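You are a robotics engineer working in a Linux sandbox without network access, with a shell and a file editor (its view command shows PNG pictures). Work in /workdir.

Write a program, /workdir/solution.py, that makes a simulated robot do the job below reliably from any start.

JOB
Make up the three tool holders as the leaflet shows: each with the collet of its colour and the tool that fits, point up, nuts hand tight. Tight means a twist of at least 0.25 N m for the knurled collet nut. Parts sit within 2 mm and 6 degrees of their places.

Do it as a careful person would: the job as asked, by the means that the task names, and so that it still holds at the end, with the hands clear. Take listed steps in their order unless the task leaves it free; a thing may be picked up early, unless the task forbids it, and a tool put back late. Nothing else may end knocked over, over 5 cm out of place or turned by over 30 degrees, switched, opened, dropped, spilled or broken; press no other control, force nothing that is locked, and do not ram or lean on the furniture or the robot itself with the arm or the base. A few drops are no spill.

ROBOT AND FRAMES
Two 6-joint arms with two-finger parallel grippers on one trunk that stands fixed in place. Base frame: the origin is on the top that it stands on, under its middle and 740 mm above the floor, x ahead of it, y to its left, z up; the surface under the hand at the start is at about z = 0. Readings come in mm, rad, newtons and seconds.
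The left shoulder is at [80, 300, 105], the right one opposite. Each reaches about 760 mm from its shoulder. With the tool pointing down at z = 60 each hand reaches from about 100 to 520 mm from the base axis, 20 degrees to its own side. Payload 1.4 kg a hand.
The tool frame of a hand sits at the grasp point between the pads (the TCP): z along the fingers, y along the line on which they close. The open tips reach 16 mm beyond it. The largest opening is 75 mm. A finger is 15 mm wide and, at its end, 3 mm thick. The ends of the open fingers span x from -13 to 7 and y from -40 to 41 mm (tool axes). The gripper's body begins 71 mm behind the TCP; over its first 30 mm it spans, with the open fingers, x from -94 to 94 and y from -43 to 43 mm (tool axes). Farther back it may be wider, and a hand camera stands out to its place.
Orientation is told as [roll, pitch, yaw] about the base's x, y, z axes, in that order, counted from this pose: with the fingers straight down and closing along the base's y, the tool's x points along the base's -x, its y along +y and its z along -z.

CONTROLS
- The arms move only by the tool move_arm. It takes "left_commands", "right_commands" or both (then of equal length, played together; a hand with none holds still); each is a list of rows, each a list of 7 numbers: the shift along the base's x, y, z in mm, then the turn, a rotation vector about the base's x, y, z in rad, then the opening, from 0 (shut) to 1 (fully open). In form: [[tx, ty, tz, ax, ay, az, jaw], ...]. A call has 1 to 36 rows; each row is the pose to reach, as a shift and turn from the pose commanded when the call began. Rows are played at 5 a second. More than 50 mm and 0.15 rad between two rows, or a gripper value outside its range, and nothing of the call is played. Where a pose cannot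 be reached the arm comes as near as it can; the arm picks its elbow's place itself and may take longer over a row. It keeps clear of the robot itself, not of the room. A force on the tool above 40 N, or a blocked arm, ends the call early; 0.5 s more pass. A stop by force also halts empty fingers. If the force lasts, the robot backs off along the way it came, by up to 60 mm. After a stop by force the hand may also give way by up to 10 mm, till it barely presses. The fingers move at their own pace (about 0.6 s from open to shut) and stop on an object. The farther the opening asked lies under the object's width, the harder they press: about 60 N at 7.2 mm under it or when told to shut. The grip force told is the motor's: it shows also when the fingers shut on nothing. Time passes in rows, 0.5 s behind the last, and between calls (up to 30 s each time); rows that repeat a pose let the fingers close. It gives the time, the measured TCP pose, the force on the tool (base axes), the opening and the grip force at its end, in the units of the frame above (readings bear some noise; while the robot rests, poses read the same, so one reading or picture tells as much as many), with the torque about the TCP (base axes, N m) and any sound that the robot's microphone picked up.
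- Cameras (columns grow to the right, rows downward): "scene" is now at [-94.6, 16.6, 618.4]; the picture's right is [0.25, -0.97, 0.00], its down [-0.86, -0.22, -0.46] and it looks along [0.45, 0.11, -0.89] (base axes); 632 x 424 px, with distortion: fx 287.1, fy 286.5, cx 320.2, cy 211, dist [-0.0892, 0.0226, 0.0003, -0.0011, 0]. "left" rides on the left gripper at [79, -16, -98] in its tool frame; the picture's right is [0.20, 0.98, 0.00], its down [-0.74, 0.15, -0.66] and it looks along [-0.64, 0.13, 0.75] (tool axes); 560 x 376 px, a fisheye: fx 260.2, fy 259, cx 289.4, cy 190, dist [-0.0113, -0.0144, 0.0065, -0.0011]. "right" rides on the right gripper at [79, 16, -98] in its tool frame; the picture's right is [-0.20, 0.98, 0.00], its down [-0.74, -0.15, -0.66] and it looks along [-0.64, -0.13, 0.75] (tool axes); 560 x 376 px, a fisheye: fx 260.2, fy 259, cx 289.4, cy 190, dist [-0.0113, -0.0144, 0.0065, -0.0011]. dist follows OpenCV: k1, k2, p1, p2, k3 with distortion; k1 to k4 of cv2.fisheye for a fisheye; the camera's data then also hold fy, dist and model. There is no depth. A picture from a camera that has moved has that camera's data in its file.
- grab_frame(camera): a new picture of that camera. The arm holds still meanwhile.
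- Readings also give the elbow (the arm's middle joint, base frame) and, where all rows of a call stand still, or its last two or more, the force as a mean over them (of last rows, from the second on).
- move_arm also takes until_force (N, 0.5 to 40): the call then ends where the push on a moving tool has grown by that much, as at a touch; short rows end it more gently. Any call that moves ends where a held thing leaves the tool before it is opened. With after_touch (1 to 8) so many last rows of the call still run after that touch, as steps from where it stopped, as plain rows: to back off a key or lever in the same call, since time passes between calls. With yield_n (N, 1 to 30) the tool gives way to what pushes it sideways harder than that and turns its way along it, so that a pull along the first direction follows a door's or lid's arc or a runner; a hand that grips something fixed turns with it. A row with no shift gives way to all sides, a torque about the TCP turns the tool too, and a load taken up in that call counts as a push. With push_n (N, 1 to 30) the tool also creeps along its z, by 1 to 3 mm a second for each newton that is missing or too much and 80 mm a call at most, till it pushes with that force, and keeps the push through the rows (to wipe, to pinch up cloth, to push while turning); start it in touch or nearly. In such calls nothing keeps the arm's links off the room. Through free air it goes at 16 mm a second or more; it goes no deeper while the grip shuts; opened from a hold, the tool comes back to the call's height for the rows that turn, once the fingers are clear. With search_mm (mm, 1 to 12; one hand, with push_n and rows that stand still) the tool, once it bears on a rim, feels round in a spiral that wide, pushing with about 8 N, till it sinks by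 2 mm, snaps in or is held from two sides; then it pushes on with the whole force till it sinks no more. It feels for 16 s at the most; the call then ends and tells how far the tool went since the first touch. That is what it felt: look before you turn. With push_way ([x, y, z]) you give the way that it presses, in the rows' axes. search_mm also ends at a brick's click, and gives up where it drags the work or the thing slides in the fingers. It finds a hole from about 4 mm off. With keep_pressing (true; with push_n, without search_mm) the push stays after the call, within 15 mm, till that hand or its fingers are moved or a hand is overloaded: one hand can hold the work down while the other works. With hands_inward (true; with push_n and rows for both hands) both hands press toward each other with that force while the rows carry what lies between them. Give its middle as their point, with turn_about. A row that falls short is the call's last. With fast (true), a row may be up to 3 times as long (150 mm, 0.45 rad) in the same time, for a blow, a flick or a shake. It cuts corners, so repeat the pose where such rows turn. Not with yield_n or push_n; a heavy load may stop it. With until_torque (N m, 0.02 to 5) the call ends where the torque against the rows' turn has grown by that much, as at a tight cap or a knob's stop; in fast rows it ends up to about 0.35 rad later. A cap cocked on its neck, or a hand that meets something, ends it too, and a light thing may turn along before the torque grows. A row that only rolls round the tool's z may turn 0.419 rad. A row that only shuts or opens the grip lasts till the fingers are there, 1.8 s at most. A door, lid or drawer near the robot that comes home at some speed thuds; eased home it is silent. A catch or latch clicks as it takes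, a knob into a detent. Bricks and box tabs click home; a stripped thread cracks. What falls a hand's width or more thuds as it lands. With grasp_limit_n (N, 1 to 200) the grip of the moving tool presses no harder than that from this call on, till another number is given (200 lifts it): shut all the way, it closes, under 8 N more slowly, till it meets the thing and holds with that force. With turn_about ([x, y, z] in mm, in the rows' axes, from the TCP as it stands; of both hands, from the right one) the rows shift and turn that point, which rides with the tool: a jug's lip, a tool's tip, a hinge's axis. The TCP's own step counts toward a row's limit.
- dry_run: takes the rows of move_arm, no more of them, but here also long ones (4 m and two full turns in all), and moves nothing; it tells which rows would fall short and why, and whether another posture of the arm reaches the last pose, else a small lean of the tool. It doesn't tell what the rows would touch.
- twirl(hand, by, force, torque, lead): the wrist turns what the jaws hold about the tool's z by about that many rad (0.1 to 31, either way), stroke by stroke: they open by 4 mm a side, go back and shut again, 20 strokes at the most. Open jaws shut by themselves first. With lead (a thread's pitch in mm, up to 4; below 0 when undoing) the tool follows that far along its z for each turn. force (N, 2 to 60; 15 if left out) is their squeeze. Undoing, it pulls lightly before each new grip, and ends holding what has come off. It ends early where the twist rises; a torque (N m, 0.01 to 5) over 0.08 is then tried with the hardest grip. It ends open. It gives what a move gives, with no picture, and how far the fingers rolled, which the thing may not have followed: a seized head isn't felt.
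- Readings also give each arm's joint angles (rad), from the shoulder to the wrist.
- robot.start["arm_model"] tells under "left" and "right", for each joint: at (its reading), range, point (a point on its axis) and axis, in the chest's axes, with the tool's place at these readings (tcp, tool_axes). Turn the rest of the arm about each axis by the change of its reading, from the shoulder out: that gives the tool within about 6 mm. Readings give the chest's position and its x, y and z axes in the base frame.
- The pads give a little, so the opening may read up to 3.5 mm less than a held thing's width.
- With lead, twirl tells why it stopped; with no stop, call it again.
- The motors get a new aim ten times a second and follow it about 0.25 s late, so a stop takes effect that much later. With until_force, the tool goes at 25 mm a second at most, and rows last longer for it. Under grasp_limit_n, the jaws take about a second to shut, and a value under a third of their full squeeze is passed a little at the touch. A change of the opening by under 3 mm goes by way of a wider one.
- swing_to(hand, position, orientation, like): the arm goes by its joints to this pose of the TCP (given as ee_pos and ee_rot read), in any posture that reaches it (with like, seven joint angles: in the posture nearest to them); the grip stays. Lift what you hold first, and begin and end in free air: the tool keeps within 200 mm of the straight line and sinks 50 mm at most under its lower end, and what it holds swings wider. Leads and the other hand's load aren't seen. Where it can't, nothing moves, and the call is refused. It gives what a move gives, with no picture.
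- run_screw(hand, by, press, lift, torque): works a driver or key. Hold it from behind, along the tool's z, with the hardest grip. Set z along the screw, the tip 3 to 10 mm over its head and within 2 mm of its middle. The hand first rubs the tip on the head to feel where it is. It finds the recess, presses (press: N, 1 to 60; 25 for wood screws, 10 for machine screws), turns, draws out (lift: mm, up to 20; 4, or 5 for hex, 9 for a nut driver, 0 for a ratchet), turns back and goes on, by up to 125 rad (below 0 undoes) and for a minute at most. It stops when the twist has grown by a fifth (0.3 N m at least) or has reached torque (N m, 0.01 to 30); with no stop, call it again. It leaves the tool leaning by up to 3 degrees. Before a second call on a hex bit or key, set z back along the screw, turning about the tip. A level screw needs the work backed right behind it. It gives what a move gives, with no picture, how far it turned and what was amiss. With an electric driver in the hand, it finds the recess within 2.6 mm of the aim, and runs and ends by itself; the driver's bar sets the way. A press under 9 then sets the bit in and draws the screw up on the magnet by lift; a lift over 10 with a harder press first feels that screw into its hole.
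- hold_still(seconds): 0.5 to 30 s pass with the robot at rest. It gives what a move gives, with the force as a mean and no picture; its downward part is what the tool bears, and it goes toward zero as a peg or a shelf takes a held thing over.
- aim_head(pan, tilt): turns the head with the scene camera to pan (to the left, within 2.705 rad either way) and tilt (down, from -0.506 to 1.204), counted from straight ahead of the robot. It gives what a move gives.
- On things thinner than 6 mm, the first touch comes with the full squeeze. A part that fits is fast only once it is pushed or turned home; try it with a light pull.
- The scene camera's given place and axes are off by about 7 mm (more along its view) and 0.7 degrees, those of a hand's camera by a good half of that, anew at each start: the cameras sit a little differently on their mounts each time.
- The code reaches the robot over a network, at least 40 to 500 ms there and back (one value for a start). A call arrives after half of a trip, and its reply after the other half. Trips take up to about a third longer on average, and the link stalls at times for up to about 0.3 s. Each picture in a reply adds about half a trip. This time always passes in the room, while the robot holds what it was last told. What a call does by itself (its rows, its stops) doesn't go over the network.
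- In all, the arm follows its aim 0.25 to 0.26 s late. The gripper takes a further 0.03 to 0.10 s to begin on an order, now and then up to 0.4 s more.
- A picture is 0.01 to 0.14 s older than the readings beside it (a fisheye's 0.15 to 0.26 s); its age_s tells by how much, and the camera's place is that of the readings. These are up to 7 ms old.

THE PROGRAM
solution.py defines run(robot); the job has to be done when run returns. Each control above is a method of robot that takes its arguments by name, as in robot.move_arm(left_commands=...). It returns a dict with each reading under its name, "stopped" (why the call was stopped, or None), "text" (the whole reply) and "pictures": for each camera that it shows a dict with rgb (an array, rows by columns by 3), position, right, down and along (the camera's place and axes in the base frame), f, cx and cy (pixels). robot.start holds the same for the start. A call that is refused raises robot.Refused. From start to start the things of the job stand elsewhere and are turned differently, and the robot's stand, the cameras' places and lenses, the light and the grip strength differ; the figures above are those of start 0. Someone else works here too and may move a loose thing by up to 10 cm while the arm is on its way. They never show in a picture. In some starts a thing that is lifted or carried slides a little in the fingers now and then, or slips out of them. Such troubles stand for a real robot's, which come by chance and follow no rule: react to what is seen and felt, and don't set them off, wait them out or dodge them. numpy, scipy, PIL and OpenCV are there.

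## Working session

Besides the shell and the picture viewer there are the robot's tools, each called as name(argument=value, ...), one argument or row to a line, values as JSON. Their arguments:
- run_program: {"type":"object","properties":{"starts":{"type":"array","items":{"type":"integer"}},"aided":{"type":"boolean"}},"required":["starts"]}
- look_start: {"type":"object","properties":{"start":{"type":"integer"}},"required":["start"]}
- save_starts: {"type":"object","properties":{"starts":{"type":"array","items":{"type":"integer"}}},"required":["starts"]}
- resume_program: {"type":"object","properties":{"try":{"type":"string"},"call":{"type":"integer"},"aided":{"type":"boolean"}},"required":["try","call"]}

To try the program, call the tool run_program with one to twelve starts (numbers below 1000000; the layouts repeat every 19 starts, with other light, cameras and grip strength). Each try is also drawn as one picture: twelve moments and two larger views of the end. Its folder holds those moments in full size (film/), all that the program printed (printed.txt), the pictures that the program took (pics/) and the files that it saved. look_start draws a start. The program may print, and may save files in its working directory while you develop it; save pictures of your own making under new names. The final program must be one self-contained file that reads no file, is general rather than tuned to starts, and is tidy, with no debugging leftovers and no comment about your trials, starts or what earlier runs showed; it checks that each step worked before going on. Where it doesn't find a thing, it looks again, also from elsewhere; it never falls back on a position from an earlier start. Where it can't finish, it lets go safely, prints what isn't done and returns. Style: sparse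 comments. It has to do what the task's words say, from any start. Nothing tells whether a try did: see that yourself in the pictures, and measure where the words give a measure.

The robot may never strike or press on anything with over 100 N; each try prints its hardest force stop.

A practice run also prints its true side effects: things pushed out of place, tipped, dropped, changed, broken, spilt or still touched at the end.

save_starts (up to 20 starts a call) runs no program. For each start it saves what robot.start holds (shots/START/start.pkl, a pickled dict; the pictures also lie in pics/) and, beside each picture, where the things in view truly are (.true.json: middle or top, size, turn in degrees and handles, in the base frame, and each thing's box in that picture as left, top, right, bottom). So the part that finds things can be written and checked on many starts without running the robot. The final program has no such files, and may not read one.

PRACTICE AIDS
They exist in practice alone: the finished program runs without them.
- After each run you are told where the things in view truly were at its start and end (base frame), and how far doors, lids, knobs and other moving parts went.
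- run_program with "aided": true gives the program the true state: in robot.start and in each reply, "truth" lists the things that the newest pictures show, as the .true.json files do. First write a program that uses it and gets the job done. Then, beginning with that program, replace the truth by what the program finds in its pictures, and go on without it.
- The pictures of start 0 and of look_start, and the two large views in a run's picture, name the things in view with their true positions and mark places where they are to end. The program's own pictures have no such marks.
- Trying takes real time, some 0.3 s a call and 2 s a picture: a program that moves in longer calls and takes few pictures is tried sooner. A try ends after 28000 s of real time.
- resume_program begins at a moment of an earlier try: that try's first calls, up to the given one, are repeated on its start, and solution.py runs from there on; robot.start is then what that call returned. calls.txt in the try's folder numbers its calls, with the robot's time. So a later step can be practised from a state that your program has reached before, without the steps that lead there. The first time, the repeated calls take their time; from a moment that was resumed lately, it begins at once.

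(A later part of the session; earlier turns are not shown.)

run_program(
  starts=[0,1,2,3,4,6,7,10,12,16],
  aided=true,
)

```text
start 0: the program ran to its end; ended at 426 s after 229 calls; force stops 0; side effects: th nut2 on the floor; picture: runs/021_start0/film.png
truly, at the start (base frame, mm): red-ringed collet middle [178.0, 63.0, 17.0], turned 145.0 degrees; thin end mill middle [344.0, -225.0, 37.0], turned -109.0 degrees; yellow-ringed collet middle [199.0, 171.0, 17.0], turned -92.0 degrees; spotting drill middle [380.0, -120.0, 41.0], turned -109.0 degrees; blue-ringed collet middle [209.0, 451.0, 17.0], turned 116.0 degrees; thick end mill middle [362.0, -172.0, 46.0], turned -109.0 degrees; knurled collet nut middle [186.0, 238.0, 11.0], turned -74.0 degrees; knurled collet nut middle [424.0, 83.0, 11.0], turned -154.0 degrees; knurled collet nut middle [205.0, -57.0, 11.0], turned -43.0 degrees; tool block middle [362.0, -172.0, 13.0], turned -109.0 degrees; collet block middle [285.0, 390.0, 9.0], turned -90.0 degrees; leaflet middle [618.0, 186.0, 133.0], turned -90.0 degrees; calculator middle [670.0, -380.0, 10.0], turned -102.0 degrees; magnifying glass middle [670.0, 560.0, 9.0], turned -70.0 degrees
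truly, at the end (base frame, mm): red-ringed collet middle [256.0, -66.0, 12.0], turned -140.0 degrees; thin end mill middle [387.0, -53.0, 33.0], turned -96.0 degrees; yellow-ringed collet middle [210.0, 162.0, 17.0], turned -95.0 degrees; spotting drill middle [446.0, -98.0, 5.0], turned -103.0 degrees; blue-ringed collet middle [396.0, 212.0, 12.0], turned 37.0 degrees; thick end mill middle [217.0, -130.0, 6.0], turned 160.0 degrees; knurled collet nut middle [229.0, 331.0, 11.0], turned 15.0 degrees; knurled collet nut middle [-53.0, 881.0, -729.0], turned 109.0 degrees; knurled collet nut middle [205.0, -57.0, 11.0], turned -43.0 degrees; collet block middle [285.0, 391.0, 9.0], turned -89.0 degrees; leaflet middle [618.0, 186.0, 133.0], turned -90.0 degrees; tool block middle [364.0, -170.0, 13.0], turned -109.0 degrees; magnifying glass middle [670.0, 560.0, 9.0], turned -70.0 degrees

start 1: the program ran to its end; ended at 415 s after 234 calls; force stops 0; side effects: none; picture: runs/021_start1/film.png
truly, at the start (base frame, mm): red-ringed collet middle [155.0, -57.0, 17.0], turned -158.0 degrees; thin end mill middle [217.0, -340.0, 37.0], turned -70.0 degrees; yellow-ringed collet middle [391.0, 65.0, 17.0], turned -151.0 degrees; spotting drill middle [180.0, -234.0, 41.0], turned -70.0 degrees; blue-ringed collet middle [395.0, -31.0, 17.0], turned 67.0 degrees; thick end mill middle [199.0, -287.0, 46.0], turned -70.0 degrees; knurled collet nut middle [540.0, 249.0, 11.0], turned -62.0 degrees; knurled collet nut middle [369.0, 256.0, 11.0], turned 27.0 degrees; knurled collet nut middle [382.0, -238.0, 11.0], turned 159.0 degrees; collet block middle [285.0, 190.0, 9.0], turned -90.0 degrees; tool block middle [199.0, -287.0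, 13.0], turned -70.0 degrees; leaflet middle [600.0, -141.0, 133.0], turned -72.0 degrees; magnifying glass middle [670.0, 360.0, 9.0], turned -70.0 degrees; calculator middle [670.0, -580.0, 10.0], turned -102.0 degrees
truly, at the end (base frame, mm): red-ringed collet middle [242.0, -101.0, 12.0], turned 148.0 degrees; thin end mill middle [301.0, -274.0, 33.0], turned -37.0 degrees; yellow-ringed collet middle [371.0, 25.0, 12.0], turned 174.0 degrees; spotting drill middle [210.0, -208.0, 37.0], turned -60.0 degrees; blue-ringed collet middle [449.0, -38.0, 12.0], turned -147.0 degrees; thick end mill middle [230.0, -222.0, 21.0], turned -127.0 degrees; knurled collet nut middle [303.0, -52.0, 33.0], turned 168.0 degrees; knurled collet nut middle [362.0, 94.0, 11.0], turned 5.0 degrees; knurled collet nut middle [382.0, -238.0, 11.0], turned 159.0 degrees; leaflet middle [600.0, -141.0, 133.0], turned -72.0 degrees; collet block middle [285.0, 190.0, 9.0], turned -90.0 degrees; tool block middle [199.0, -287.0, 13.0], turned -70.0 degrees

start 2: the program ran to its end; ended at 402 s after 213 calls; force stops 0; side effects: none; picture: runs/021_start2/film.png
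truly, at the start (base frame, mm): red-ringed collet middle [384.0, 25.0, 17.0], turned 69.0 degrees; thin end mill middle [248.0, -485.0, 37.0], turned -125.0 degrees; yellow-ringed collet middle [193.0, -57.0, 17.0], turned 92.0 degrees; spotting drill middle [313.0, -393.0, 41.0], turned -125.0 degrees; blue-ringed collet middle [348.0, -179.0, 17.0], turned 15.0 degrees; thick end mill middle [281.0, -439.0, 46.0], turned -125.0 degrees; knurled collet nut middle [104.0, 107.0, 11.0], turned 95.0 degrees; knurled collet nut middle [111.0, -65.0, 11.0], turned -130.0 degrees; knurled collet nut middle [19.0, -452.0, 11.0], turned -58.0 degrees; leaflet middle [493.0, -267.0, 133.0], turned -90.0 degrees; tool block middle [281.0, -439.0, 13.0], turned -125.0 degrees; collet block middle [235.0, 140.0, 9.0], turned -90.0 degrees; magnifying glass middle [620.0, 310.0, 9.0], turned -70.0 degrees; calculator middle [620.0, -630.0, 10.0], turned -102.0 degrees
truly, at the end (base frame, mm): red-ringed collet middle [374.0, 17.0, 17.0], turned 68.0 degrees; thin end mill middle [347.0, -218.0, 33.0], turned -72.0 degrees; yellow-ringed collet middle [200.0, -44.0, 12.0], turned 68.0 degrees; spotting drill middle [315.0, -251.0, 37.0], turned -87.0 degrees; blue-ringed collet middle [387.0, -233.0, 12.0], turned 51.0 degrees; thick end mill middle [260.0, -378.0, 6.0], turned 117.0 degrees; knurled collet nut middle [167.0, 12.0, 11.0], turned 93.0 degrees; knurled collet nut middle [111.0, -65.0, 11.0], turned -130.0 degrees; knurled collet nut middle [96.0, -520.0, 11.0], turned -25.0 degrees; collet block middle [235.0, 140.0, 9.0], turned -90.0 degrees; tool block middle [281.0, -439.0, 13.0], turned -125.0 degrees; leaflet middle [493.0, -267.0, 133.0], turned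 -90.0 degrees

start 3: the program ran to its end; ended at 434 s after 228 calls; force stops 0; side effects: none; picture: runs/021_start3/film.png
truly, at the start (base frame, mm): red-ringed collet middle [398.0, 88.0, 17.0], turned 164.0 degrees; thin end mill middle [239.0, -465.0, 37.0], turned -55.0 degrees; yellow-ringed collet middle [283.0, 147.0, 17.0], turned -129.0 degrees; spotting drill middle [175.0, -373.0, 41.0], turned -55.0 degrees; blue-ringed collet middle [213.0, -159.0, 17.0], turned 52.0 degrees; thick end mill middle [207.0, -419.0, 46.0], turned -55.0 degrees; knurled collet nut middle [264.0, 292.0, 11.0], turned 52.0 degrees; knurled collet nut middle [350.0, 262.0, 11.0], turned 132.0 degrees; knurled collet nut middle [180.0, -74.0, 11.0], turned -174.0 degrees; tool block middle [207.0, -419.0, 13.0], turned -55.0 degrees; collet block middle [227.0, 96.0, 9.0], turned -105.0 degrees; magnifying glass middle [670.0, 360.0, 9.0], turned -70.0 degrees; leaflet middle [596.0, -43.0, 133.0], turned -99.0 degrees; calculator middle [670.0, -580.0, 10.0], turned -102.0 degrees
truly, at the end (base frame, mm): red-ringed collet middle [366.0, 176.0, 11.0], turned 13.0 degrees; yellow-ringed collet middle [285.0, 156.0, 12.0], turned -169.0 degrees; spotting drill middle [317.0, -235.0, 49.0], turned 19.0 degrees; blue-ringed collet middle [96.0, -38.0, 12.0], turned 4.0 degrees; thick end mill middle [270.0, -359.0, 42.0], turned -23.0 degrees; knurled collet nut middle [258.0, 300.0, 11.0], turned 50.0 degrees; knurled collet nut middle [407.0, 133.0, 11.0], turned 113.0 degrees; knurled collet nut middle [179.0, -74.0, 11.0], turned -175.0 degrees; collet block middle [226.0, 97.0, 9.0], turned -104.0 degrees; leaflet middle [596.0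, -43.0, 133.0], turned -99.0 degrees; tool block middle [207.0, -419.0, 13.0], turned -55.0 degrees; magnifying glass middle [670.0, 360.0, 9.0], turned -70.0 degrees

start 4: the program ran to its end; ended at 428 s after 227 calls; force stops 0; side effects: th collet8 was dropped, not set down; th nut2 was dropped, not set down; th collet12 was dropped, not set down; picture: runs/021_start4/film.png
truly, at the start (base frame, mm): red-ringed collet middle [96.0, 77.0, 17.0], turned 76.0 degrees; thin end mill middle [262.0, -448.0, 37.0], turned -125.0 degrees; yellow-ringed collet middle [428.0, 222.0, 17.0], turned 41.0 degrees; spotting drill middle [326.0, -356.0, 41.0], turned -125.0 degrees; blue-ringed collet middle [157.0, 79.0, 17.0], turned 6.0 degrees; thick end mill middle [294.0, -402.0, 46.0], turned -125.0 degrees; knurled collet nut middle [374.0, 54.0, 11.0], turned 179.0 degrees; knurled collet nut middle [320.0, 328.0, 11.0], turned 161.0 degrees; knurled collet nut middle [426.0, -166.0, 11.0], turned -111.0 degrees; tool block middle [294.0, -402.0, 13.0], turned -125.0 degrees; collet block middle [285.0, 190.0, 9.0], turned -90.0 degrees; magnifying glass middle [670.0, 360.0, 9.0], turned -70.0 degrees; leaflet middle [642.0, -107.0, 133.0], turned -105.0 degrees; calculator middle [670.0, -580.0, 10.0], turned -102.0 degrees
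truly, at the end (base frame, mm): red-ringed collet middle [201.0, 44.0, 17.0], turned 10.0 degrees; thin end mill middle [377.0, -470.0, 4.0], turned -42.0 degrees; yellow-ringed collet middle [428.0, 151.0, 12.0], turned 54.0 degrees; spotting drill middle [347.0, -236.0, 49.0], turned -88.0 degrees; blue-ringed collet middle [256.0, -60.0, 17.0], turned -18.0 degrees; thick end mill middle [326.0, -303.0, 42.0], turned -101.0 degrees; knurled collet nut middle [418.0, 53.0, 11.0], turned 71.0 degrees; knurled collet nut middle [534.0, 73.0, 11.0], turned -68.0 degrees; knurled collet nut middle [426.0, -166.0, 11.0], turned -111.0 degrees; collet block middle [285.0, 190.0, 9.0], turned -90.0 degrees; tool block middle [294.0, -402.0, 13.0], turned -125.0 degrees

start 6: the program ran to its end; ended at 335 s after 202 calls; force stops 0; side effects: none; picture: runs/021_start6/film.png
truly, at the start (base frame, mm): red-ringed collet middle [438.0, -41.0, 17.0], turned -42.0 degrees; thin end mill middle [245.0, -621.0, 37.0], turned -84.0 degrees; yellow-ringed collet middle [407.0, 25.0, 17.0], turned 171.0 degrees; spotting drill middle [234.0, -510.0, 41.0], turned -84.0 degrees; blue-ringed collet middle [164.0, 46.0, 17.0], turned -100.0 degrees; thick end mill middle [240.0, -565.0, 46.0], turned -84.0 degrees; knurled collet nut middle [368.0, -77.0, 11.0], turned -106.0 degrees; knurled collet nut middle [160.0, -255.0, 11.0], turned 26.0 degrees; knurled collet nut middle [74.0, -565.0, 11.0], turned 76.0 degrees; leaflet middle [586.0, -370.0, 133.0], turned -94.0 degrees; magnifying glass middle [620.0, 210.0, 9.0], turned -70.0 degrees; collet block middle [235.0, 40.0, 9.0], turned -90.0 degrees; tool block middle [240.0, -565.0, 13.0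], turned -84.0 degrees
truly, at the end (base frame, mm): red-ringed collet middle [432.0, -65.0, 12.0], turned -74.0 degrees; thin end mill middle [285.0, -587.0, 33.0], turned -76.0 degrees; yellow-ringed collet middle [356.0, -134.0, 12.0], turned 144.0 degrees; spotting drill middle [228.0, -507.0, 31.0], turned -53.0 degrees; blue-ringed collet middle [179.0, 54.0, 12.0], turned -160.0 degrees; knurled collet nut middle [334.0, -107.0, 11.0], turned -94.0 degrees; knurled collet nut middle [160.0, -255.0, 11.0], turned 26.0 degrees; knurled collet nut middle [130.0, -520.0, 11.0], turned 89.0 degrees; collet block middle [235.0, 40.0, 9.0], turned -90.0 degrees; tool block middle [240.0, -565.0, 13.0], turned -84.0 degrees

start 7: the program ran to its end; ended at 414 s after 221 calls; force stops 0; side effects: none; picture: runs/021_start7/film.png
truly, at the start (base frame, mm): red-ringed collet middle [356.0, -169.0, 17.0], turned -76.0 degrees; thin end mill middle [124.0, -500.0, 37.0], turned -115.0 degrees; yellow-ringed collet middle [361.0, -81.0, 17.0], turned -119.0 degrees; blue-ringed collet middle [111.0, 48.0, 17.0], turned 50.0 degrees; thick end mill middle [148.0, -449.0, 46.0], turned -115.0 degrees; knurled collet nut middle [75.0, 157.0, 11.0], turned 131.0 degrees; knurled collet nut middle [129.0, -30.0, 11.0], turned -125.0 degrees; knurled collet nut middle [153.0, -181.0, 11.0], turned -113.0 degrees; collet block middle [235.0, 140.0, 9.0], turned -90.0 degrees; magnifying glass middle [620.0, 310.0, 9.0], turned -70.0 degrees; leaflet middle [545.0, -63.0, 133.0], turned -104.0 degrees; tool block middle [148.0, -449.0, 13.0], turned -115.0 degrees; calculator middle [620.0, -630.0, 10.0], turned -102.0 degrees
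truly, at the end (base frame, mm): red-ringed collet middle [430.0, -314.0, 12.0], turned -140.0 degrees; thin end mill middle [165.0, -490.0, 33.0], turned -102.0 degrees; yellow-ringed collet middle [493.0, 141.0, 19.0], turned -91.0 degrees; thick end mill middle [238.0, -372.0, 6.0], turned -43.0 degrees; knurled collet nut middle [145.0, 22.0, 11.0], turned -157.0 degrees; knurled collet nut middle [129.0, -30.0, 11.0], turned -125.0 degrees; knurled collet nut middle [189.0, -150.0, 11.0], turned -92.0 degrees; tool block middle [147.0, -449.0, 13.0], turned -115.0 degrees; leaflet middle [547.0, -63.0, 133.0], turned -104.0 degrees; calculator middle [620.0, -630.0, 10.0], turned -102.0 degrees

start 10: the program ran to its end; ended at 354 s after 200 calls; force stops 0; side effects: none; picture: runs/021_start10/film.png
truly, at the start (base frame, mm): red-ringed collet middle [462.0, 38.0, 17.0], turned 27.0 degrees; thin end mill middle [168.0, -437.0, 37.0], turned -98.0 degrees; yellow-ringed collet middle [515.0, 291.0, 17.0], turned 77.0 degrees; spotting drill middle [184.0, -326.0, 41.0], turned -98.0 degrees; blue-ringed collet middle [104.0, 19.0, 17.0], turned 102.0 degrees; knurled collet nut middle [476.0, 123.0, 11.0], turned -50.0 degrees; knurled collet nut middle [557.0, 106.0, 11.0], turned -115.0 degrees; knurled collet nut middle [306.0, -376.0, 11.0], turned 135.0 degrees; leaflet middle [541.0, -212.0, 133.0], turned -86.0 degrees; collet block middle [285.0, 190.0, 9.0], turned -90.0 degrees; tool block middle [176.0, -381.0, 13.0], turned -98.0 degrees; magnifying glass middle [670.0, 360.0, 9.0], turned -70.0 degrees; calculator middle [670.0, -580.0, 10.0], turned -102.0 degrees
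truly, at the end (base frame, mm): red-ringed collet middle [368.0, 63.0, 12.0], turned -4.0 degrees; thin end mill middle [365.0, -177.0, 33.0], turned -63.0 degrees; yellow-ringed collet middle [412.0, 42.0, 12.0], turned -85.0 degrees; spotting drill middle [203.0, -244.0, 5.0], turned -91.0 degrees; blue-ringed collet middle [149.0, -21.0, 12.0], turned 110.0 degrees; thick end mill middle [281.0, -369.0, 6.0], turned -7.0 degrees; knurled collet nut middle [423.0, 156.0, 11.0], turned 39.0 degrees; knurled collet nut middle [398.0, -8.0, 11.0], turned -140.0 degrees; knurled collet nut middle [308.0, -376.0, 11.0], turned 133.0 degrees; collet block middle [285.0, 190.0, 9.0], turned -90.0 degrees; tool block middle [176.0, -381.0, 13.0], turned -98.0 degrees; magnifying glass middle [670.0, 360.0, 9.0], turned -70.0 degrees; leaflet middle [546.0, -213.0, 133.0], turned -87.0 degrees

start 12: the program ran to its end; ended at 489 s after 241 calls; force stops 0; side effects: none; picture: runs/021_start12/film.png
truly, at the start (base frame, mm): red-ringed collet middle [175.0, 90.0, 17.0], turned 32.0 degrees; thin end mill middle [140.0, -172.0, 37.0], turned -123.0 degrees; yellow-ringed collet middle [380.0, 295.0, 17.0], turned 55.0 degrees; spotting drill middle [201.0, -78.0, 41.0], turned -123.0 degrees; blue-ringed collet middle [58.0, 479.0, 17.0], turned 131.0 degrees; thick end mill middle [170.0, -125.0, 46.0], turned -123.0 degrees; knurled collet nut middle [425.0, 585.0, 11.0], turned -68.0 degrees; knurled collet nut middle [340.0, 180.0, 11.0], turned 143.0 degrees; knurled collet nut middle [385.0, -147.0, 11.0], turned -100.0 degrees; leaflet middle [566.0, 148.0, 133.0], turned -97.0 degrees; collet block middle [235.0, 440.0, 9.0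], turned -90.0 degrees; calculator middle [620.0, -330.0, 10.0], turned -102.0 degrees; tool block middle [170.0, -125.0, 13.0], turned -123.0 degrees; magnifying glass middle [620.0, 610.0, 9.0], turned -70.0 degrees
truly, at the end (base frame, mm): red-ringed collet middle [183.0, 73.0, 17.0], turned 25.0 degrees; thin end mill middle [243.0, -125.0, 4.0], turned -134.0 degrees; yellow-ringed collet middle [335.0, 233.0, 12.0], turned -168.0 degrees; spotting drill middle [90.0, -80.0, 5.0], turned 35.0 degrees; blue-ringed collet middle [38.0, 471.0, 12.0], turned 140.0 degrees; thick end mill middle [197.0, -86.0, 32.0], turned -74.0 degrees; knurled collet nut middle [430.0, 532.0, 11.0], turned -73.0 degrees; knurled collet nut middle [256.0, -112.0, 21.0], turned -131.0 degrees; knurled collet nut middle [367.0, -114.0, 11.0], turned -91.0 degrees; tool block middle [170.0, -125.0, 13.0], turned -123.0 degrees; collet block middle [235.0, 440.0, 9.0], turned -90.0 degrees; calculator middle [620.0, -330.0, 10.0], turned -102.0 degrees

start 16: the program ran to its end; ended at 175 s after 71 calls; force stops 0; side effects: none; picture: runs/021_start16/film.png
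truly, at the start (base frame, mm): red-ringed collet middle [426.0, -172.0, 17.0], turned -149.0 degrees; thin end mill middle [142.0, -480.0, 37.0], turned -97.0 degrees; yellow-ringed collet middle [438.0, -49.0, 17.0], turned -155.0 degrees; blue-ringed collet middle [538.0, 57.0, 17.0], turned -25.0 degrees; thick end mill middle [149.0, -424.0, 46.0], turned -97.0 degrees; knurled collet nut middle [167.0, 40.0, 11.0], turned -83.0 degrees; knurled collet nut middle [191.0, -56.0, 11.0], turned 77.0 degrees; knurled collet nut middle [400.0, -315.0, 11.0], turned -109.0 degrees; collet block middle [285.0, 140.0, 9.0], turned -90.0 degrees; leaflet middle [601.0, -208.0, 133.0], turned -99.0 degrees; tool block middle [149.0, -424.0, 13.0], turned -97.0 degrees; magnifying glass middle [670.0, 310.0, 9.0], turned -70.0 degrees
truly, at the end (base frame, mm): red-ringed collet middle [426.0, -172.0, 17.0], turned -149.0 degrees; thin end mill middle [142.0, -480.0, 37.0], turned -97.0 degrees; yellow-ringed collet middle [438.0, -49.0, 17.0], turned -155.0 degrees; blue-ringed collet middle [538.0, 57.0, 17.0], turned -25.0 degrees; knurled collet nut middle [167.0, 40.0, 11.0], turned -83.0 degrees; knurled collet nut middle [191.0, -56.0, 11.0], turned 77.0 degrees; knurled collet nut middle [400.0, -315.0, 11.0], turned -109.0 degrees; tool block middle [149.0, -424.0, 13.0], turned -97.0 degrees; magnifying glass middle [670.0, 310.0, 9.0], turned -70.0 degrees; collet block middle [285.0, 140.0, 9.0], turned -90.0 degrees
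CRASH
```

```bash
cd /workdir && ls && wc -l src/* && ls dev && ls runs | tail -30 && cat dev/build.sh && cat dev/final.py
```

```text
__pycache__
dev
pics
runs
shots
solution.py
src
start0
v
   86 src/a_base.py
  329 src/b_vision.py
   92 src/c_models.py
  127 src/d_chain.py
  150 src/e_arm.py
  314 src/f_scene.py
  127 src/g_plan.py
  108 src/h_rig.py
  387 src/i_job.py
 1720 total
build.sh
cam.py
common.py
ex1.py
ex2.py
ex3.py
ex4.py
ex_base.py
exlib.py
final.py
kin.py
logger.py
m.py
mont.py
p
posed.py
smoke.py
state.py
sub.py
t1.py
t10.py
t11.py
t12.py
t13.py
t2.py
t3.py
t4.py
t5.py
t6.py
t7.py
t8.py
t9.py
t_plan.py
t_scene.py
tools.py
x_drop.py
018_start23
018_start28
018_start34
018_start44
018_start5
018_start8
019_start28
019_start33
020_start20
020_start30
020_start35
020_start36
020_start37
020_start42
020_start47
020_start5
020_start52
020_start53
020_start63
020_start8
021_start0
021_start1
021_start10
021_start12
021_start16
021_start2
021_start3
021_start4
021_start6
021_start7
#!/bin/bash
cd /workdir; cat src/*.py dev/logger.py "$@" > solution.py; python3 -m py_compile solution.py
# builds the final, debug-free solution.py
import glob,re
s=''.join(open(f).read() for f in sorted(glob.glob('/workdir/src/*.py')))
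s='\n'.join(l for l in s.split('\n') if not l.endswith('#D'))
open('/workdir/solution.py','w').write(s)
for i,l in enumerate(s.split('\n')):
    if len(l)>120 or 'LOG' in l:print(i+1,len(l),l[:80])
```

```bash
cd /workdir && ls runs/021_start16 && tail -30 runs/021_start16/log.txt 2>/dev/null; tail -30 runs/021_start16/printed.txt
```

```text
calls.txt
extra.pkl
film
film.png
log.pkl
log.txt
pics
printed.txt
solution.py
[43] look 0.75 938 [ 0.1  0.3 -1.1] [ 0.1 -0.  -0.1]
[44] glance 0.72 326 [ 2.7 -9.9 -3.9] [-0.6  0.2  0.1]
[47] look 0.77 301 [ 1.6 -0.2  1. ] [-0.3 -0.4  0.1]
[48] glance 0.74 338 [  2.1 -10.3  -4.6] [-0.5  0.2  0.1]
[51] look 0.75 603 [-1.7  1.5 -0.8] [-0.4 -0.   0. ]
[52] glance 0.70 34 [0. 0. 0.] [0. 0. 0.]
[55] look 0.72 219 [ 0.1 -0.4 -0.4] [-0.  -0.   0.1]
[56] glance 0.74 322 [ 2.5 -9.4 -5.5] [-0.6  0.2  0. ]
[59] look 0.65 335 [-0.1 -0.3  0.3] [ 0.  -0.   0.1]
[60] glance 0.72 327 [  2.5 -10.   -4.4] [-0.5  0.2  0. ]
[63] look 0.74 551 [-0.6 -0.1 -0.4] [-0.   0.1 -0.1]
[64] glance 0.74 337 [  2.  -10.3  -4.6] [-0.5  0.2  0.1]
[67] look 0.00 0 [0. 0. 0.] [0. 0. 0.]
[68] glance 0.75 340 [  2.6 -10.4  -4.4] [-0.5  0.2  0.1]
[71] look 0.00 0 [0. 0. 0.] [0. 0. 0.]
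[71] Traceback (most recent call last):
  File "solution.py", line 1773, in run
    else:_run(r)
         ~~~~^^^
  File "solution.py", line 1798, in _run
    job=Job(robot);job.survey();S=job.scene;rng=np.random.default_rng(int(abs(robot.start['left_ee_pos'][2]*1000+robot.start['right_ee_pos'][0]*10)))
                   ~~~~~~~~~~^^
  File "solution.py", line 1313, in survey
    self.search(scene.tools['red'])
    ~~~~~~~~~~~^^^^^^^^^^^^^^^^^^^^
  File "solution.py", line 1331, in search
    raise DeadEnd(f'the {part.name} is nowhere to be seen')
<run_path>.DeadEnd: the tool for the red holder is nowhere to be seen

[71] wall 364.60 cpu 58.69 {'aim_head': (1, 4), 'move_arm': (35, 165), 'grab_frame': (35, 130)}
CRASH
```

```bash
cd /workdir && cat src/a_base.py src/b_vision.py src/c_models.py
```

```text
"""Makes up three collet holders: collets first, then tools, then nuts, hand tight."""
from contextlib import suppress
from functools import cache, cached_property
from itertools import combinations, compress, permutations, product

import cv2
import numpy as np
from scipy.ndimage import maximum_filter
from scipy.optimize import linear_sum_assignment
from scipy.spatial.transform import Rotation

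UP = np.array([0., 0., 1.])
DOWN = np.diag([-1., 1., -1.])
HANDS = ('left', 'right')
COLOURS = ('red', 'yellow', 'blue')


def unit(v):
    v = np.asarray(v, float)
    return v / (np.linalg.norm(v, axis=-1, keepdims=True) + 1e-12)


def norm(v):
    return np.linalg.norm(v, axis=-1)


def rot(v):
    return cv2.Rodrigues(np.array(v, float))[0]


def rotvec(R):
    return Rotation.from_matrix(R).as_rotvec()


def angle(a, b):
    return float(np.arccos(np.clip(unit(a) @ unit(b), -1, 1)))


def swing(a, b):
    """Rotation vector that takes direction a to direction b."""
    return unit(np.cross(a, b)) * angle(a, b)


def wrap(a):
    return (a + np.pi) % (2 * np.pi) - np.pi


def heading(a):
    return np.array([np.cos(a), np.sin(a), 0.])


class Pose:
    def __init__(self, p=(0, 0, 0), R=np.eye(3)):
        self.p, self.R = np.array(p, float), np.array(R, float)

    def __call__(self, X):
        return np.asarray(X, float) @ self.R.T + self.p

    def __matmul__(self, other):
        return Pose(self(other.p), self.R @ other.R)

    @property
    def z(self):
        return self.R[:, 2]

    def inv(self):
        return Pose(-self.p @ self.R, self.R.T)

    def local(self, X):
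        return (np.asarray(X, float) - self.p) @ self.R

    def moved(self, shift=(0, 0, 0), turn=(0, 0, 0), about=None):
        R = rot(turn)
        about = self.p if about is None else about
        return Pose(about + R @ (self.p - about) + shift, R @ self.R)

    def to(self, other):
        return other.p - self.p, rotvec(other.R @ self.R.T)


def axis_pose(p, axis):
    axis = unit(axis)
    side = unit(np.cross(axis, (1, 0, 0) if abs(axis[0]) < .8 else (0, 1, 0)))
    return Pose(p, np.array([np.cross(side, axis), side, axis]).T)


class Picture:
    """A camera frame with its lens; `given` is the camera pose that came with it."""

    def __init__(self, data):
        self.rgb = np.asarray(data['rgb'], np.float32)
        u, _, vt = np.linalg.svd(np.array([data['right'], data['down'], data['along']], float).T)
        self.given = self.pose = Pose(data['position'], u @ vt)
        self.f = np.array([data['f'], data.get('fy', data['f'])])
        self.c = np.array([data['cx'], data['cy']])
        self.k = np.r_[data.get('dist', ()), np.zeros(5)]
        self.fisheye = data.get('model') == 'fisheye'
        h, w = self.rgb.shape[:2]
        self.free = np.zeros((h, w), np.uint8)
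        self.free[2:-2, 2:-2] = 1
        if self.fisheye:
            v, u = np.mgrid[:h, :w]
            self.free[np.hypot(u - self.c[0], v - self.c[1]) > 1.05 * self.f[0]] = 0
        self.tone = np.sqrt(self.rgb + 6)

    def lens(self, X):
        k = self.k
        if self.fisheye:
            r = np.hypot(X[..., 0], X[..., 1]) + 1e-9
            t = np.arctan2(r, X[..., 2])
            s = np.minimum(t, 1.5) ** 2
            d = t * (1 + s * (k[0] + s * (k[1] + s * (k[2] + s * k[3]))))
            return X[..., :2] * (d / r)[..., None] * self.f + self.c
        z = np.maximum(X[..., 2], 1.)
        x, y = X[..., 0] / z, X[..., 1] / z
        s = np.minimum(x * x + y * y, 4.)
        g = 1 + s * (k[0] + s * (k[1] + s * k[4]))
        return np.stack([x * g + 2 * k[2] * x * y + k[3] * (s + 2 * x * x),
                         y * g + 2 * k[3] * x * y + k[2] * (s + 2 * y * y)], -1) * self.f + self.c

    def project(self, X):
        return self.lens(self.pose.local(X))

    def rays(self, uv):
        """Directions in the camera's own axes."""
        uv = np.asarray(uv, float)
        m = (uv - self.c) / self.f
        for _ in range(8):
            if self.fisheye:
                t = norm(m)[..., None]
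                X = np.concatenate([unit(m) * np.sin(t), np.cos(t)], -1)
            else:
                X = np.concatenate([m, np.ones_like(m[..., :1])], -1)
            m = m + (uv - self.lens(100 * X)) / self.f
        return unit(X)

    def on_plane(self, uv, z):
        d = self.rays(uv) @ self.pose.R.T
        return self.pose.p + d * ((z - self.pose.p[2]) / np.minimum(d[..., 2:], -1e-3))

    def shows(self, uv):
        return sample(self.free, uv, cv2.INTER_NEAREST) > 0

    @cached_property
    def slopes(self):
        tone = cv2.GaussianBlur(self.tone, (0, 0), 1.1)
        return [cv2.Sobel(tone, cv2.CV_32F, *d) / 4 * self.free[..., None] for d in ((1, 0), (0, 1))]

    @cached_property
    def tints(self):
        """Maps from 0 to 1 of the colours that matter, all measured against the bench top."""
        uv = self.project(grid(self.pose.p + (350 * np.eye(3)[0] if not self.fisheye else 0), 300, 12))
        log = np.log(self.rgb + 8)
        bench = sample(log, uv)[self.shows(uv)]
        log = log - np.median(bench if len(bench) > 50 else log[self.free > 0], 0)
        light, warm, cool = log.mean(2), log[..., 0] - log[..., 1], log[..., 2] - log[..., 1]
        dull = ramp(warm, .55, .42) * ramp(np.abs(cool), .3, .2)
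        return dict(red=ramp(warm, .45, .7) * ramp(cool, -.35, -.2),
                    yellow=ramp(cool, -.22, -.42) * ramp(warm, .1, .2) * ramp(warm, .9, .7),
                    blue=ramp(cool, .26, .38) * ramp(warm, .12, 0),
                    pale=ramp(light + 2 * warm, .35, .65) * ramp(light, -.1, .1) * dull,
                    dark=ramp(3 * (warm + cool) - .8 * light, .42, .68) * ramp(light, .3, .15) * dull,
                    bench=ramp(np.abs(warm) + np.abs(cool), .16, .08) * ramp(np.abs(light + .15), .75, .55))


def ramp(x, zero, one):
    return np.clip((x - zero) / (one - zero), 0, 1)


def grid(centre, half, step):
    x, y = (np.arange(-h, h + 1e-6, step) for h in np.broadcast_to(half, 2))
    return np.stack(np.meshgrid(x + centre[0], y + centre[1], [0.]), -1)[:, :, 0]


def fill(mask, uv, value=1):
    hull = cv2.convexHull(np.round(8 * np.clip(uv.reshape(-1, 2), -3000, 3000)).astype(np.int32))
    return cv2.fillConvexPoly(mask, hull, value, shift=3)


def grown(mask, by):
    return cv2.dilate(mask.astype(np.uint8), cv2.getStructuringElement(cv2.MORPH_ELLIPSE, (2 * by + 1,) * 2)) > 0


def sample(image, uv, how=cv2.INTER_LINEAR):
    uv = np.asarray(uv)
    flat = np.clip(uv.reshape(-1, 2), -9, 9000).astype(np.float32)
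    n = len(flat)
    grid = np.zeros((n // 512 + 1, 512, 2), np.float32)
    grid.reshape(-1, 2)[:n] = flat
    out = cv2.remap(image, grid, None, how, borderMode=cv2.BORDER_REPLICATE)
    return out.reshape(-1, *image.shape[2:])[:n].reshape(uv.shape[:-1] + image.shape[2:])


class Edges:
    """Points on a model's edges, with their tangents and the number of the edge."""

    def __init__(self, X, T, tag=0):
        self.X = np.asarray(X, float).reshape(-1, 3)
        self.T = np.broadcast_to(T, self.X.shape)
        self.tag = np.broadcast_to(tag, len(self.X))

    def __len__(self):
        return len(self.X)

    def __getitem__(self, keep):
        return Edges(self.X[keep], self.T[keep], self.tag[keep])

    def placed(self, pose):
        return Edges(pose(self.X), self.T @ pose.R.T, self.tag)

    @staticmethod
    def join(parts):
        parts = [Edges([], UP), *parts]
        return Edges(*(np.concatenate([getattr(e, a) for e in parts]) for a in ('X', 'T', 'tag')))

    @staticmethod
    def line(a, b, step, tag=0):
        a, b = np.array(a, float), np.array(b, float)
        n = max(1, int(norm(b - a) / step))
        return Edges(a + (b - a) * (np.arange(n)[:, None] + .5) / n, unit(b - a), tag)

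    @staticmethod
    def circle(centre, r, step, tag=0):
        t = np.linspace(0, 2 * np.pi, max(8, int(2 * np.pi * r / step)), endpoint=False)
        c, s = np.cos(t), np.sin(t)
        return Edges(np.c_[r * c, r * s, 0 * t] + centre, np.c_[-s, c, 0 * t], tag)


class Lathe:
    """A turned part: its (radius, height) profile, and the circles and flanks that show as edges."""

    def __init__(self, profile, circles, flanks):
        self.profile, self.circles, self.flanks = np.array(profile, float), circles, flanks
        self.radius, self.height = self.profile.max(0)
        pairs = np.c_[self.profile[:-1], self.profile[1:]]
        self.cones = pairs[pairs[:, 3] > pairs[:, 1]]

    def edges(self, pose, eye, pixels=2.5):
        e = pose.local(eye)
        step = pixels * norm(e - UP * self.height / 2) / 260
        parts = [Edges.circle(UP * z, r, step, i) for i, (r, z) in enumerate(self.circles)]
        for i, (r0, z0, r1, z1) in enumerate(self.flanks, len(parts)):
            c = (r0 - (r1 - r0) / (z1 - z0) * (z0 - e[2])) / (norm(e[:2]) + 1e-6)
            for side in (-1, 1) if abs(c) < 1 else ():
                out = heading(np.arctan2(e[1], e[0]) + side * np.arccos(c))
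                parts.append(Edges.line(*[r0 * out + z0 * UP, r1 * out + z1 * UP][::side], step, i))
        edges = Edges.join(parts).placed(pose)
        return edges[~self.hides(pose, eye, edges.X)]

    def hides(self, pose, eye, X, grow=-.35):
        X = pose.local(X)
        D = pose.local(eye) - X
        r0, z0, r1, z1 = self.cones.T[:, :, None]
        slope = (r1 - r0) / (z1 - z0)
        dz = np.where(np.abs(D[:, 2]) < 1e-6, 1e-6, D[:, 2])
        ta, tb = (z0 - grow - X[:, 2]) / dz, (z1 + grow - X[:, 2]) / dz
        lo, hi = np.maximum(np.minimum(ta, tb), 0), np.minimum(np.maximum(ta, tb), 1)
        r, dr = r0 + slope * (X[:, 2] - z0) + grow, slope * dz
        a = (D[:, :2] ** 2).sum(1) - dr ** 2
        b = (D[:, :2] * X[:, :2]).sum(1) - r * dr
        c = (X[:, :2] ** 2).sum(1) - r ** 2
        nearest = np.clip(-b / np.maximum(a, 1e-9), lo, hi)
        depth = np.min([(a * t + 2 * b) * t + c for t in (lo, hi, nearest)], 0)
        return ((lo < hi) & (depth < 0)).any(0)

    def distance(self, pose, X):
        X = pose.local(X)
        r0, z0, r1, z1 = self.cones.T[:, :, None]
        out, over = norm(X[:, :2]) - np.maximum(r0, r1), np.maximum(z0 - X[:, 2], X[:, 2] - z1)
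        return (np.hypot(np.maximum(out, 0), np.maximum(over, 0)) + np.minimum(np.maximum(out, over), 0)).min(0)

    def pieces(self, above=-1):
        """Convex pieces, each as a cloud of points."""
        ring = Edges.circle(0 * UP, 1, .35).X
        return [np.r_[ring * r0 + UP * z0, ring * r1 + UP * z1] for r0, z0, r1, z1 in self.cones if z0 >= above]


class Prism:
    """A convex (x, z) section, counter-clockwise, drawn out to both sides along y."""

    def __init__(self, section, half, holes=()):
        self.section, self.half, self.holes = np.array(section, float), half, holes
        run = unit(np.roll(self.section, -1, 0) - self.section)
        self.normals = np.r_[np.c_[run[:, 1], 0 * run[:, 0], -run[:, 0]], [(0, 1, 0), (0, -1, 0)]]
        self.offsets = np.r_[(self.normals[:-2, ::2] * self.section).sum(1), half, half]
        self.radius, self.height = np.hypot(half, np.abs(self.section[:, 0]).max()), self.section[:, 1].max()

    def edges(self, pose, eye):
        step = norm(eye - pose.p) / 90
        ends = [[(x, y, z) for x, z in self.section] for y in (-self.half, self.half)]
        parts = [Edges.line(a, b, step, 0) for a, b in zip(*ends)]
        parts += [Edges.line(end[i], end[i - 1], step, 1) for end in ends for i in range(len(end))]
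        parts += [Edges.circle((0, y, self.height), r, .7 * step, 2) for y, r in self.holes]
        edges = Edges.join(parts).placed(pose)
        return edges[~self.hides(pose, eye, edges.X)]

    def hides(self, pose, eye, X, grow=-.35):
        start = pose.local(X) @ self.normals.T - self.offsets - grow
        rate = pose.local(eye) @ self.normals.T - self.offsets - grow - start
        t = -start / np.where(np.abs(rate) < 1e-9, 1e-9, rate)
        return np.where(rate < 0, t, 0).max(1).clip(0) < np.where(rate >= 0, t, 1).min(1).clip(None, 1)

    def distance(self, pose, X):
        d = pose.local(X) @ self.normals.T - self.offsets
        a, b = d[:, :-2].max(1), d[:, -2:].max(1)
        return np.hypot(np.maximum(a, 0), np.maximum(b, 0)) + np.minimum(np.maximum(a, b), 0)

    def pieces(self):
        cuts = np.linspace(-self.half, self.half, 7)
        return [np.array([(x, y, z) for x, z in self.section for y in pair]) for pair in zip(cuts, cuts[1:])]


def box(width, length, height, holes=()):
    x = width / 2
    return Prism([(-x, 0), (x, 0), (x, height), (-x, height)], length / 2, holes)


def screen(pic, edges):
    """Pixels and normals of edges that are given in the camera's axes."""
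    uv = pic.lens(edges.X)
    t = unit(pic.lens(edges.X + .2 * edges.T) - uv)
    return uv, np.c_[t[:, 1], -t[:, 0]]


def contrast(pic, uv, normal, offsets):
    """Change of tone across an edge at each offset along its normal."""
    along = np.c_[-normal[:, 1], normal[:, 0]]
    at = uv[:, None] + normal[:, None] * offsets[None, :, None]
    total = 0
    for side in (-.7, .7):
        base = at + side * along[:, None]
        total = total + sample(pic.tone, base + .6 * normal[:, None]) - sample(pic.tone, base - .6 * normal[:, None])
    return total / 2


def strength(change):
    grey = change @ np.float32([.3, .55, .15])
    return np.sqrt(grey ** 2 + .7 * ((change - grey[..., None]) ** 2).sum(-1))


def snap(pic, uv, normal, reach):
    """Offset of the likeliest image edge along each normal, and the trust in it."""
    offsets = np.arange(-int(2 * reach) - 1, int(2 * reach) + 2) * .5
    s = strength(contrast(pic, uv, normal, offsets))
    peak = (s[:, 1:-1] >= s[:, :-2]) & (s[:, 1:-1] > s[:, 2:])
    merit = peak * np.minimum(s[:, 1:-1], 1.5 + .2 * s[:, 1:-1]) * np.exp(-(offsets[1:-1] / reach) ** 2)
    i, j = np.arange(len(uv)), merit.argmax(1) + 1
    a, b, c = s[i, j - 1], s[i, j], s[i, j + 1]
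    found = offsets[j] + np.clip(.25 * (c - a) / np.maximum(2 * b - a - c, 1e-6), -.25, .25)
    return found, np.clip((b - .15) / .6, 0, 1) * peak.any(1)


class Fit:
    """Slides a model onto a picture's edges.

    `place(x)` gives the model's pose in the camera's axes for parameters x that are scaled to
    a prior of 0 +- 1; `outline(x)` gives its visible edges in the model's own axes.
    """

    def __init__(self, pic, place, outline, x, reaches):
        self.x = x = np.array(x, float)
        self.score, self.count, self.info = 0., 0, np.zeros((len(x), len(x)))
        self.edges, self.hits = Edges.join([]), np.zeros(0)
        for reach in reaches:
            edges = outline(x)
            uv, normal = screen(pic, edges.placed(place(x)))
            keep = pic.shows(uv)
            if keep.sum() < 12:
                return
            edges, uv, normal = edges[keep], uv[keep], normal[keep]
            miss, trust = snap(pic, uv, normal, reach)
            J = np.array([((pic.lens(place(x + d)(edges.X)) - uv) * normal).sum(1)
                          for d in 1e-3 * np.eye(len(x))]).T / 1e-3
            step = np.zeros(len(x))
            for spread in (reach, reach / 2, reach / 3.5, reach / 3.5):
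                w = trust / (1 + ((miss - J @ step) / spread) ** 2) ** 2
                self.info = J.T @ (J * w[:, None])
                step = np.linalg.solve(self.info + np.eye(len(x)), J.T @ (w * miss) - x)
            self.x = x = x + step
        self.edges, self.miss, self.trust = edges, miss - J @ step, trust
        self.hits = trust * np.exp(-(self.miss / .8) ** 2)
        self.score, self.count = self.hits.mean(), self.hits.sum()

    def share(self, *tags):
        """The score of some of the edges alone."""
        chosen = np.isin(self.edges.tag, tags)
        return self.hits[chosen].sum() / (chosen.sum() + 1)


def seeds(pic, place, edges, n, most):
    """Parameters within the prior that lay the edges well on the picture, by a coarse search."""
    uv, normal = screen(pic, edges.placed(place(np.zeros(n))))
    keep = np.flatnonzero(pic.shows(uv))
    keep = keep[::len(keep) // 200 + 1]
    if len(keep) < 12:
        return [np.zeros(n)]
    X, uv, normal = edges.X[keep], uv[keep], normal[keep].astype(np.float32)
    J = np.array([pic.lens(place(d)(X)) - uv for d in 1e-3 * np.eye(n)]) / 1e-3
    ways, pixels, _ = np.linalg.svd((J * normal).sum(-1) / np.sqrt(len(X)), full_matrices=False)
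    counts = np.minimum(2.2 * pixels[:3], (22, 22, 7)).astype(int)
    steps = np.stack(np.meshgrid(*(np.arange(-c, c + 1) * 2.5 / (c + .5) for c in counts)), -1)
    x = steps @ ways[:, :3].T
    at = uv + np.tensordot(x, J, 1)
    (sx, sy), nx, ny = (sample(slope, at) for slope in pic.slopes), normal[:, :1], normal[:, 1:]
    merit = np.clip(strength(sx * nx + sy * ny) - 1.5 * strength(sy * nx - sx * ny), 0, .8).sum(-1)
    merit = merit * (1 - .01 * norm(steps) ** 2)
    top = (merit == maximum_filter(merit, 3)) & (merit >= .75 * merit.max())
    return list(x[top][np.argsort(-merit[top])[:most]])


def best_fit(pic, place, outline, n, most=3, reaches=(3, 2.5, 2, 1.5, 1.5)):
    starts = seeds(pic, place, outline(np.zeros(n)), n, most)
    return max((Fit(pic, place, outline, x, reaches) for x in starts), key=lambda fit: fit.count - .5 * fit.x @ fit.x)


HOLDER = Lathe([(28.7, 12), (28.7, 43), (23, 45), (23, 49.5), (19, 53), (19, 55), (23, 58.7), (23, 63.7),
                (15.8, 63.7), (15.8, 99), (15, 100.1)],
               [(15, 100.1), (12.4, 100.1), (15.8, 86.8), (15.8, 76.9), (15.8, 63.7), (23, 63.7), (23, 58.7),
                (23, 49.5), (28.7, 43), (28.7, 12)],
               [(15.8, 64, 15.8, 99), (28.7, 13, 28.7, 42)])
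NUT = Lathe([(20.8, 0), (20.8, 17.7), (18.6, 22)], [(20.8, 1.2), (21, 17.7), (18.6, 22), (10.1, 22), (16.3, 0)],
            [(20.7, 1, 20.7, 17)])
SHANKS = dict(red=(4., 66.), yellow=(5., 74.), blue=(6., 83.))
COLLETS = {c: Lathe([(9.3, 0), (12.1, 23), (12.8, 24.5), (12.8, 30), (10.4, 30), (10.4, 34)],
                    [(9.2, .8), (12.6, 25.8), (12.8, 30), (10.3, 33.8), (r + .4, 34)],
                    [(12.7, 25, 12.7, 30), (9.6, 1, 12, 23)])
           for c, (r, _) in SHANKS.items()}


def tool_shape(r, h, pointed):
    tip = (.3, h) if pointed else (r, h)
    neck = h - 4.3 if pointed else h - .3
    return Lathe([(r - .9, 0), (r, 1.3), (r, neck), tip], [(r - .9, 0), tip][:2 - pointed],
                 [(r, neck, *tip)] * pointed + [(r, 1.3, r, 12), (r, 12, r, 46), (r - .2, 46, r - .2, neck)])


TOOLS = {c: tool_shape(r - .45, h, c == 'yellow') for c, (r, h) in SHANKS.items()}
# Heights of a part's lower end: where it meets the opening that takes it, and where it comes to rest.
MOUTHS = dict(collet=100., tool=111., nut=100.)
SEATS = dict(collet=77., tool=77., nut=95.)
NUT_HOME, THREAD_LEAD = 89., 1.5 / (2 * np.pi)
PLATE = box(80, 320, 12)
LUG = box(16, 18, 42)
COLLET_BLOCK = box(55.5, 169.5, 18, [(y, 12) for y in (-56, 0, 56)])
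TOOL_BLOCK = box(55.5, 169.5, 26)
TOOL_SLOTS = [np.array([0., y, 4.]) for y in (-56, 0, 56)]
LEAFLET = Prism([(0, 0), (193, 0), (141, 265)], 210)
POST_FOOT = Lathe([(58, 0), (58, 15), (44, 15), (44, 50)], [], [])
POST = Lathe([(34, 0), (34, 330)], [], [])
ARM_FOOT = Lathe([(52, 0), (52, 150)], [], [])
ARM_PLATE = box(84, 204, 3)
# Sections of a finger in the tool frame: z, near x, far x, inner y, outer y.
FINGER = np.array([(16, 7.2, -4.7, 0, 2.8), (-9.7, 7.1, -26.1, .7, 7.4), (-20, 7.4, -36.1, 1.6, 11.2),
                   (-35, 7.4, -48.3, 2.2, 17.5), (-48, 6.8, -62, 3, 23.4), (-55, 6.8, -75, 3, 24),
                   (-68, 6.8, -75, 3, 24)])


def finger_corners(gap):
    z, near, far, inner, outer = FINGER.T
    return np.array([np.stack([np.c_[x, side * (y + gap / 2), z] for x, y in
                               ((near, inner), (near, outer), (far, outer), (far, inner))], 1) for side in (-1, 1)])


def gripper_mask(pic, mount, gap):
    mask = np.zeros_like(pic.free)
    for uv in pic.lens(mount.local(finger_corners(gap))):
        for i in range(len(uv) - 1):
            fill(mask, uv[i:i + 2])
    for y in np.linspace(-1, .75, 8) * (gap / 2 + 26):
        body = [(x, y + dy, z) for x in (8, -95) for dy in (0, gap / 8 + 7) for z in (-59, -130)]
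        fill(mask, pic.lens(mount.local(body)))
    return mask


def finger_edges(pic, mount, gap):
    parts = []
    for c in finger_corners(gap):
        parts += [Edges.line(c[i, j], c[i + 1, j], 1.5) for j, n in ((0, 1), (1, 4), (3, 2)) for i in range(n)]
        parts += [Edges.line(c[0, 0], c[0, 3], 1), Edges.line(c[0, 0], c[0, 1], .4)[2:-2]]
    edges = Edges.join(parts)
    uv, normal = screen(pic, edges.placed(mount.inv()))
    mask = gripper_mask(pic, mount, gap)
    return edges[sample(mask, uv + 2 * normal, cv2.INTER_NEAREST) != sample(mask, uv - 2 * normal, cv2.INTER_NEAREST)]


def holder_poses(fixture):
    return [fixture @ Pose((0, y, 0)) for y in (100, 0, -100)]


def fixture_edges(fixture, eye):
    step = norm(eye - fixture.p) / 80
    corners = np.array([(1, 1, 1), (-1, 1, 1), (-1, -1, 1), (1, -1, 1)])
    plate = corners * (39.6, 158.8, 12)
    parts = [Edges.line(plate[i], plate[i - 1], step, 20) for i in range(4)]
    parts += [Edges.circle(c, 5.9, .7 * step, 21) for c in corners * (26.9, 146.9, 12.4)]
    parts = [Edges.join(parts).placed(fixture)]
    label = [Edges.line(UP * 18.5 - 28.9 * heading(a), UP * 36.9 - 28.9 * heading(a), .7 * step, 22)
             for a in (-.58, .58)]
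    label += [e[e.X[:, 0] < -24.5] for e in (Edges.circle(UP * z, 28.9, .7 * step, 22) for z in (18.5, 36.9))]
    for pose in holder_poses(fixture):
        parts += [HOLDER.edges(pose, eye, 3), Edges.join(label).placed(pose)]
    edges = Edges.join(parts)
    for pose in holder_poses(fixture):
        edges = edges[~HOLDER.hides(pose, eye, edges.X)]
    return edges
```

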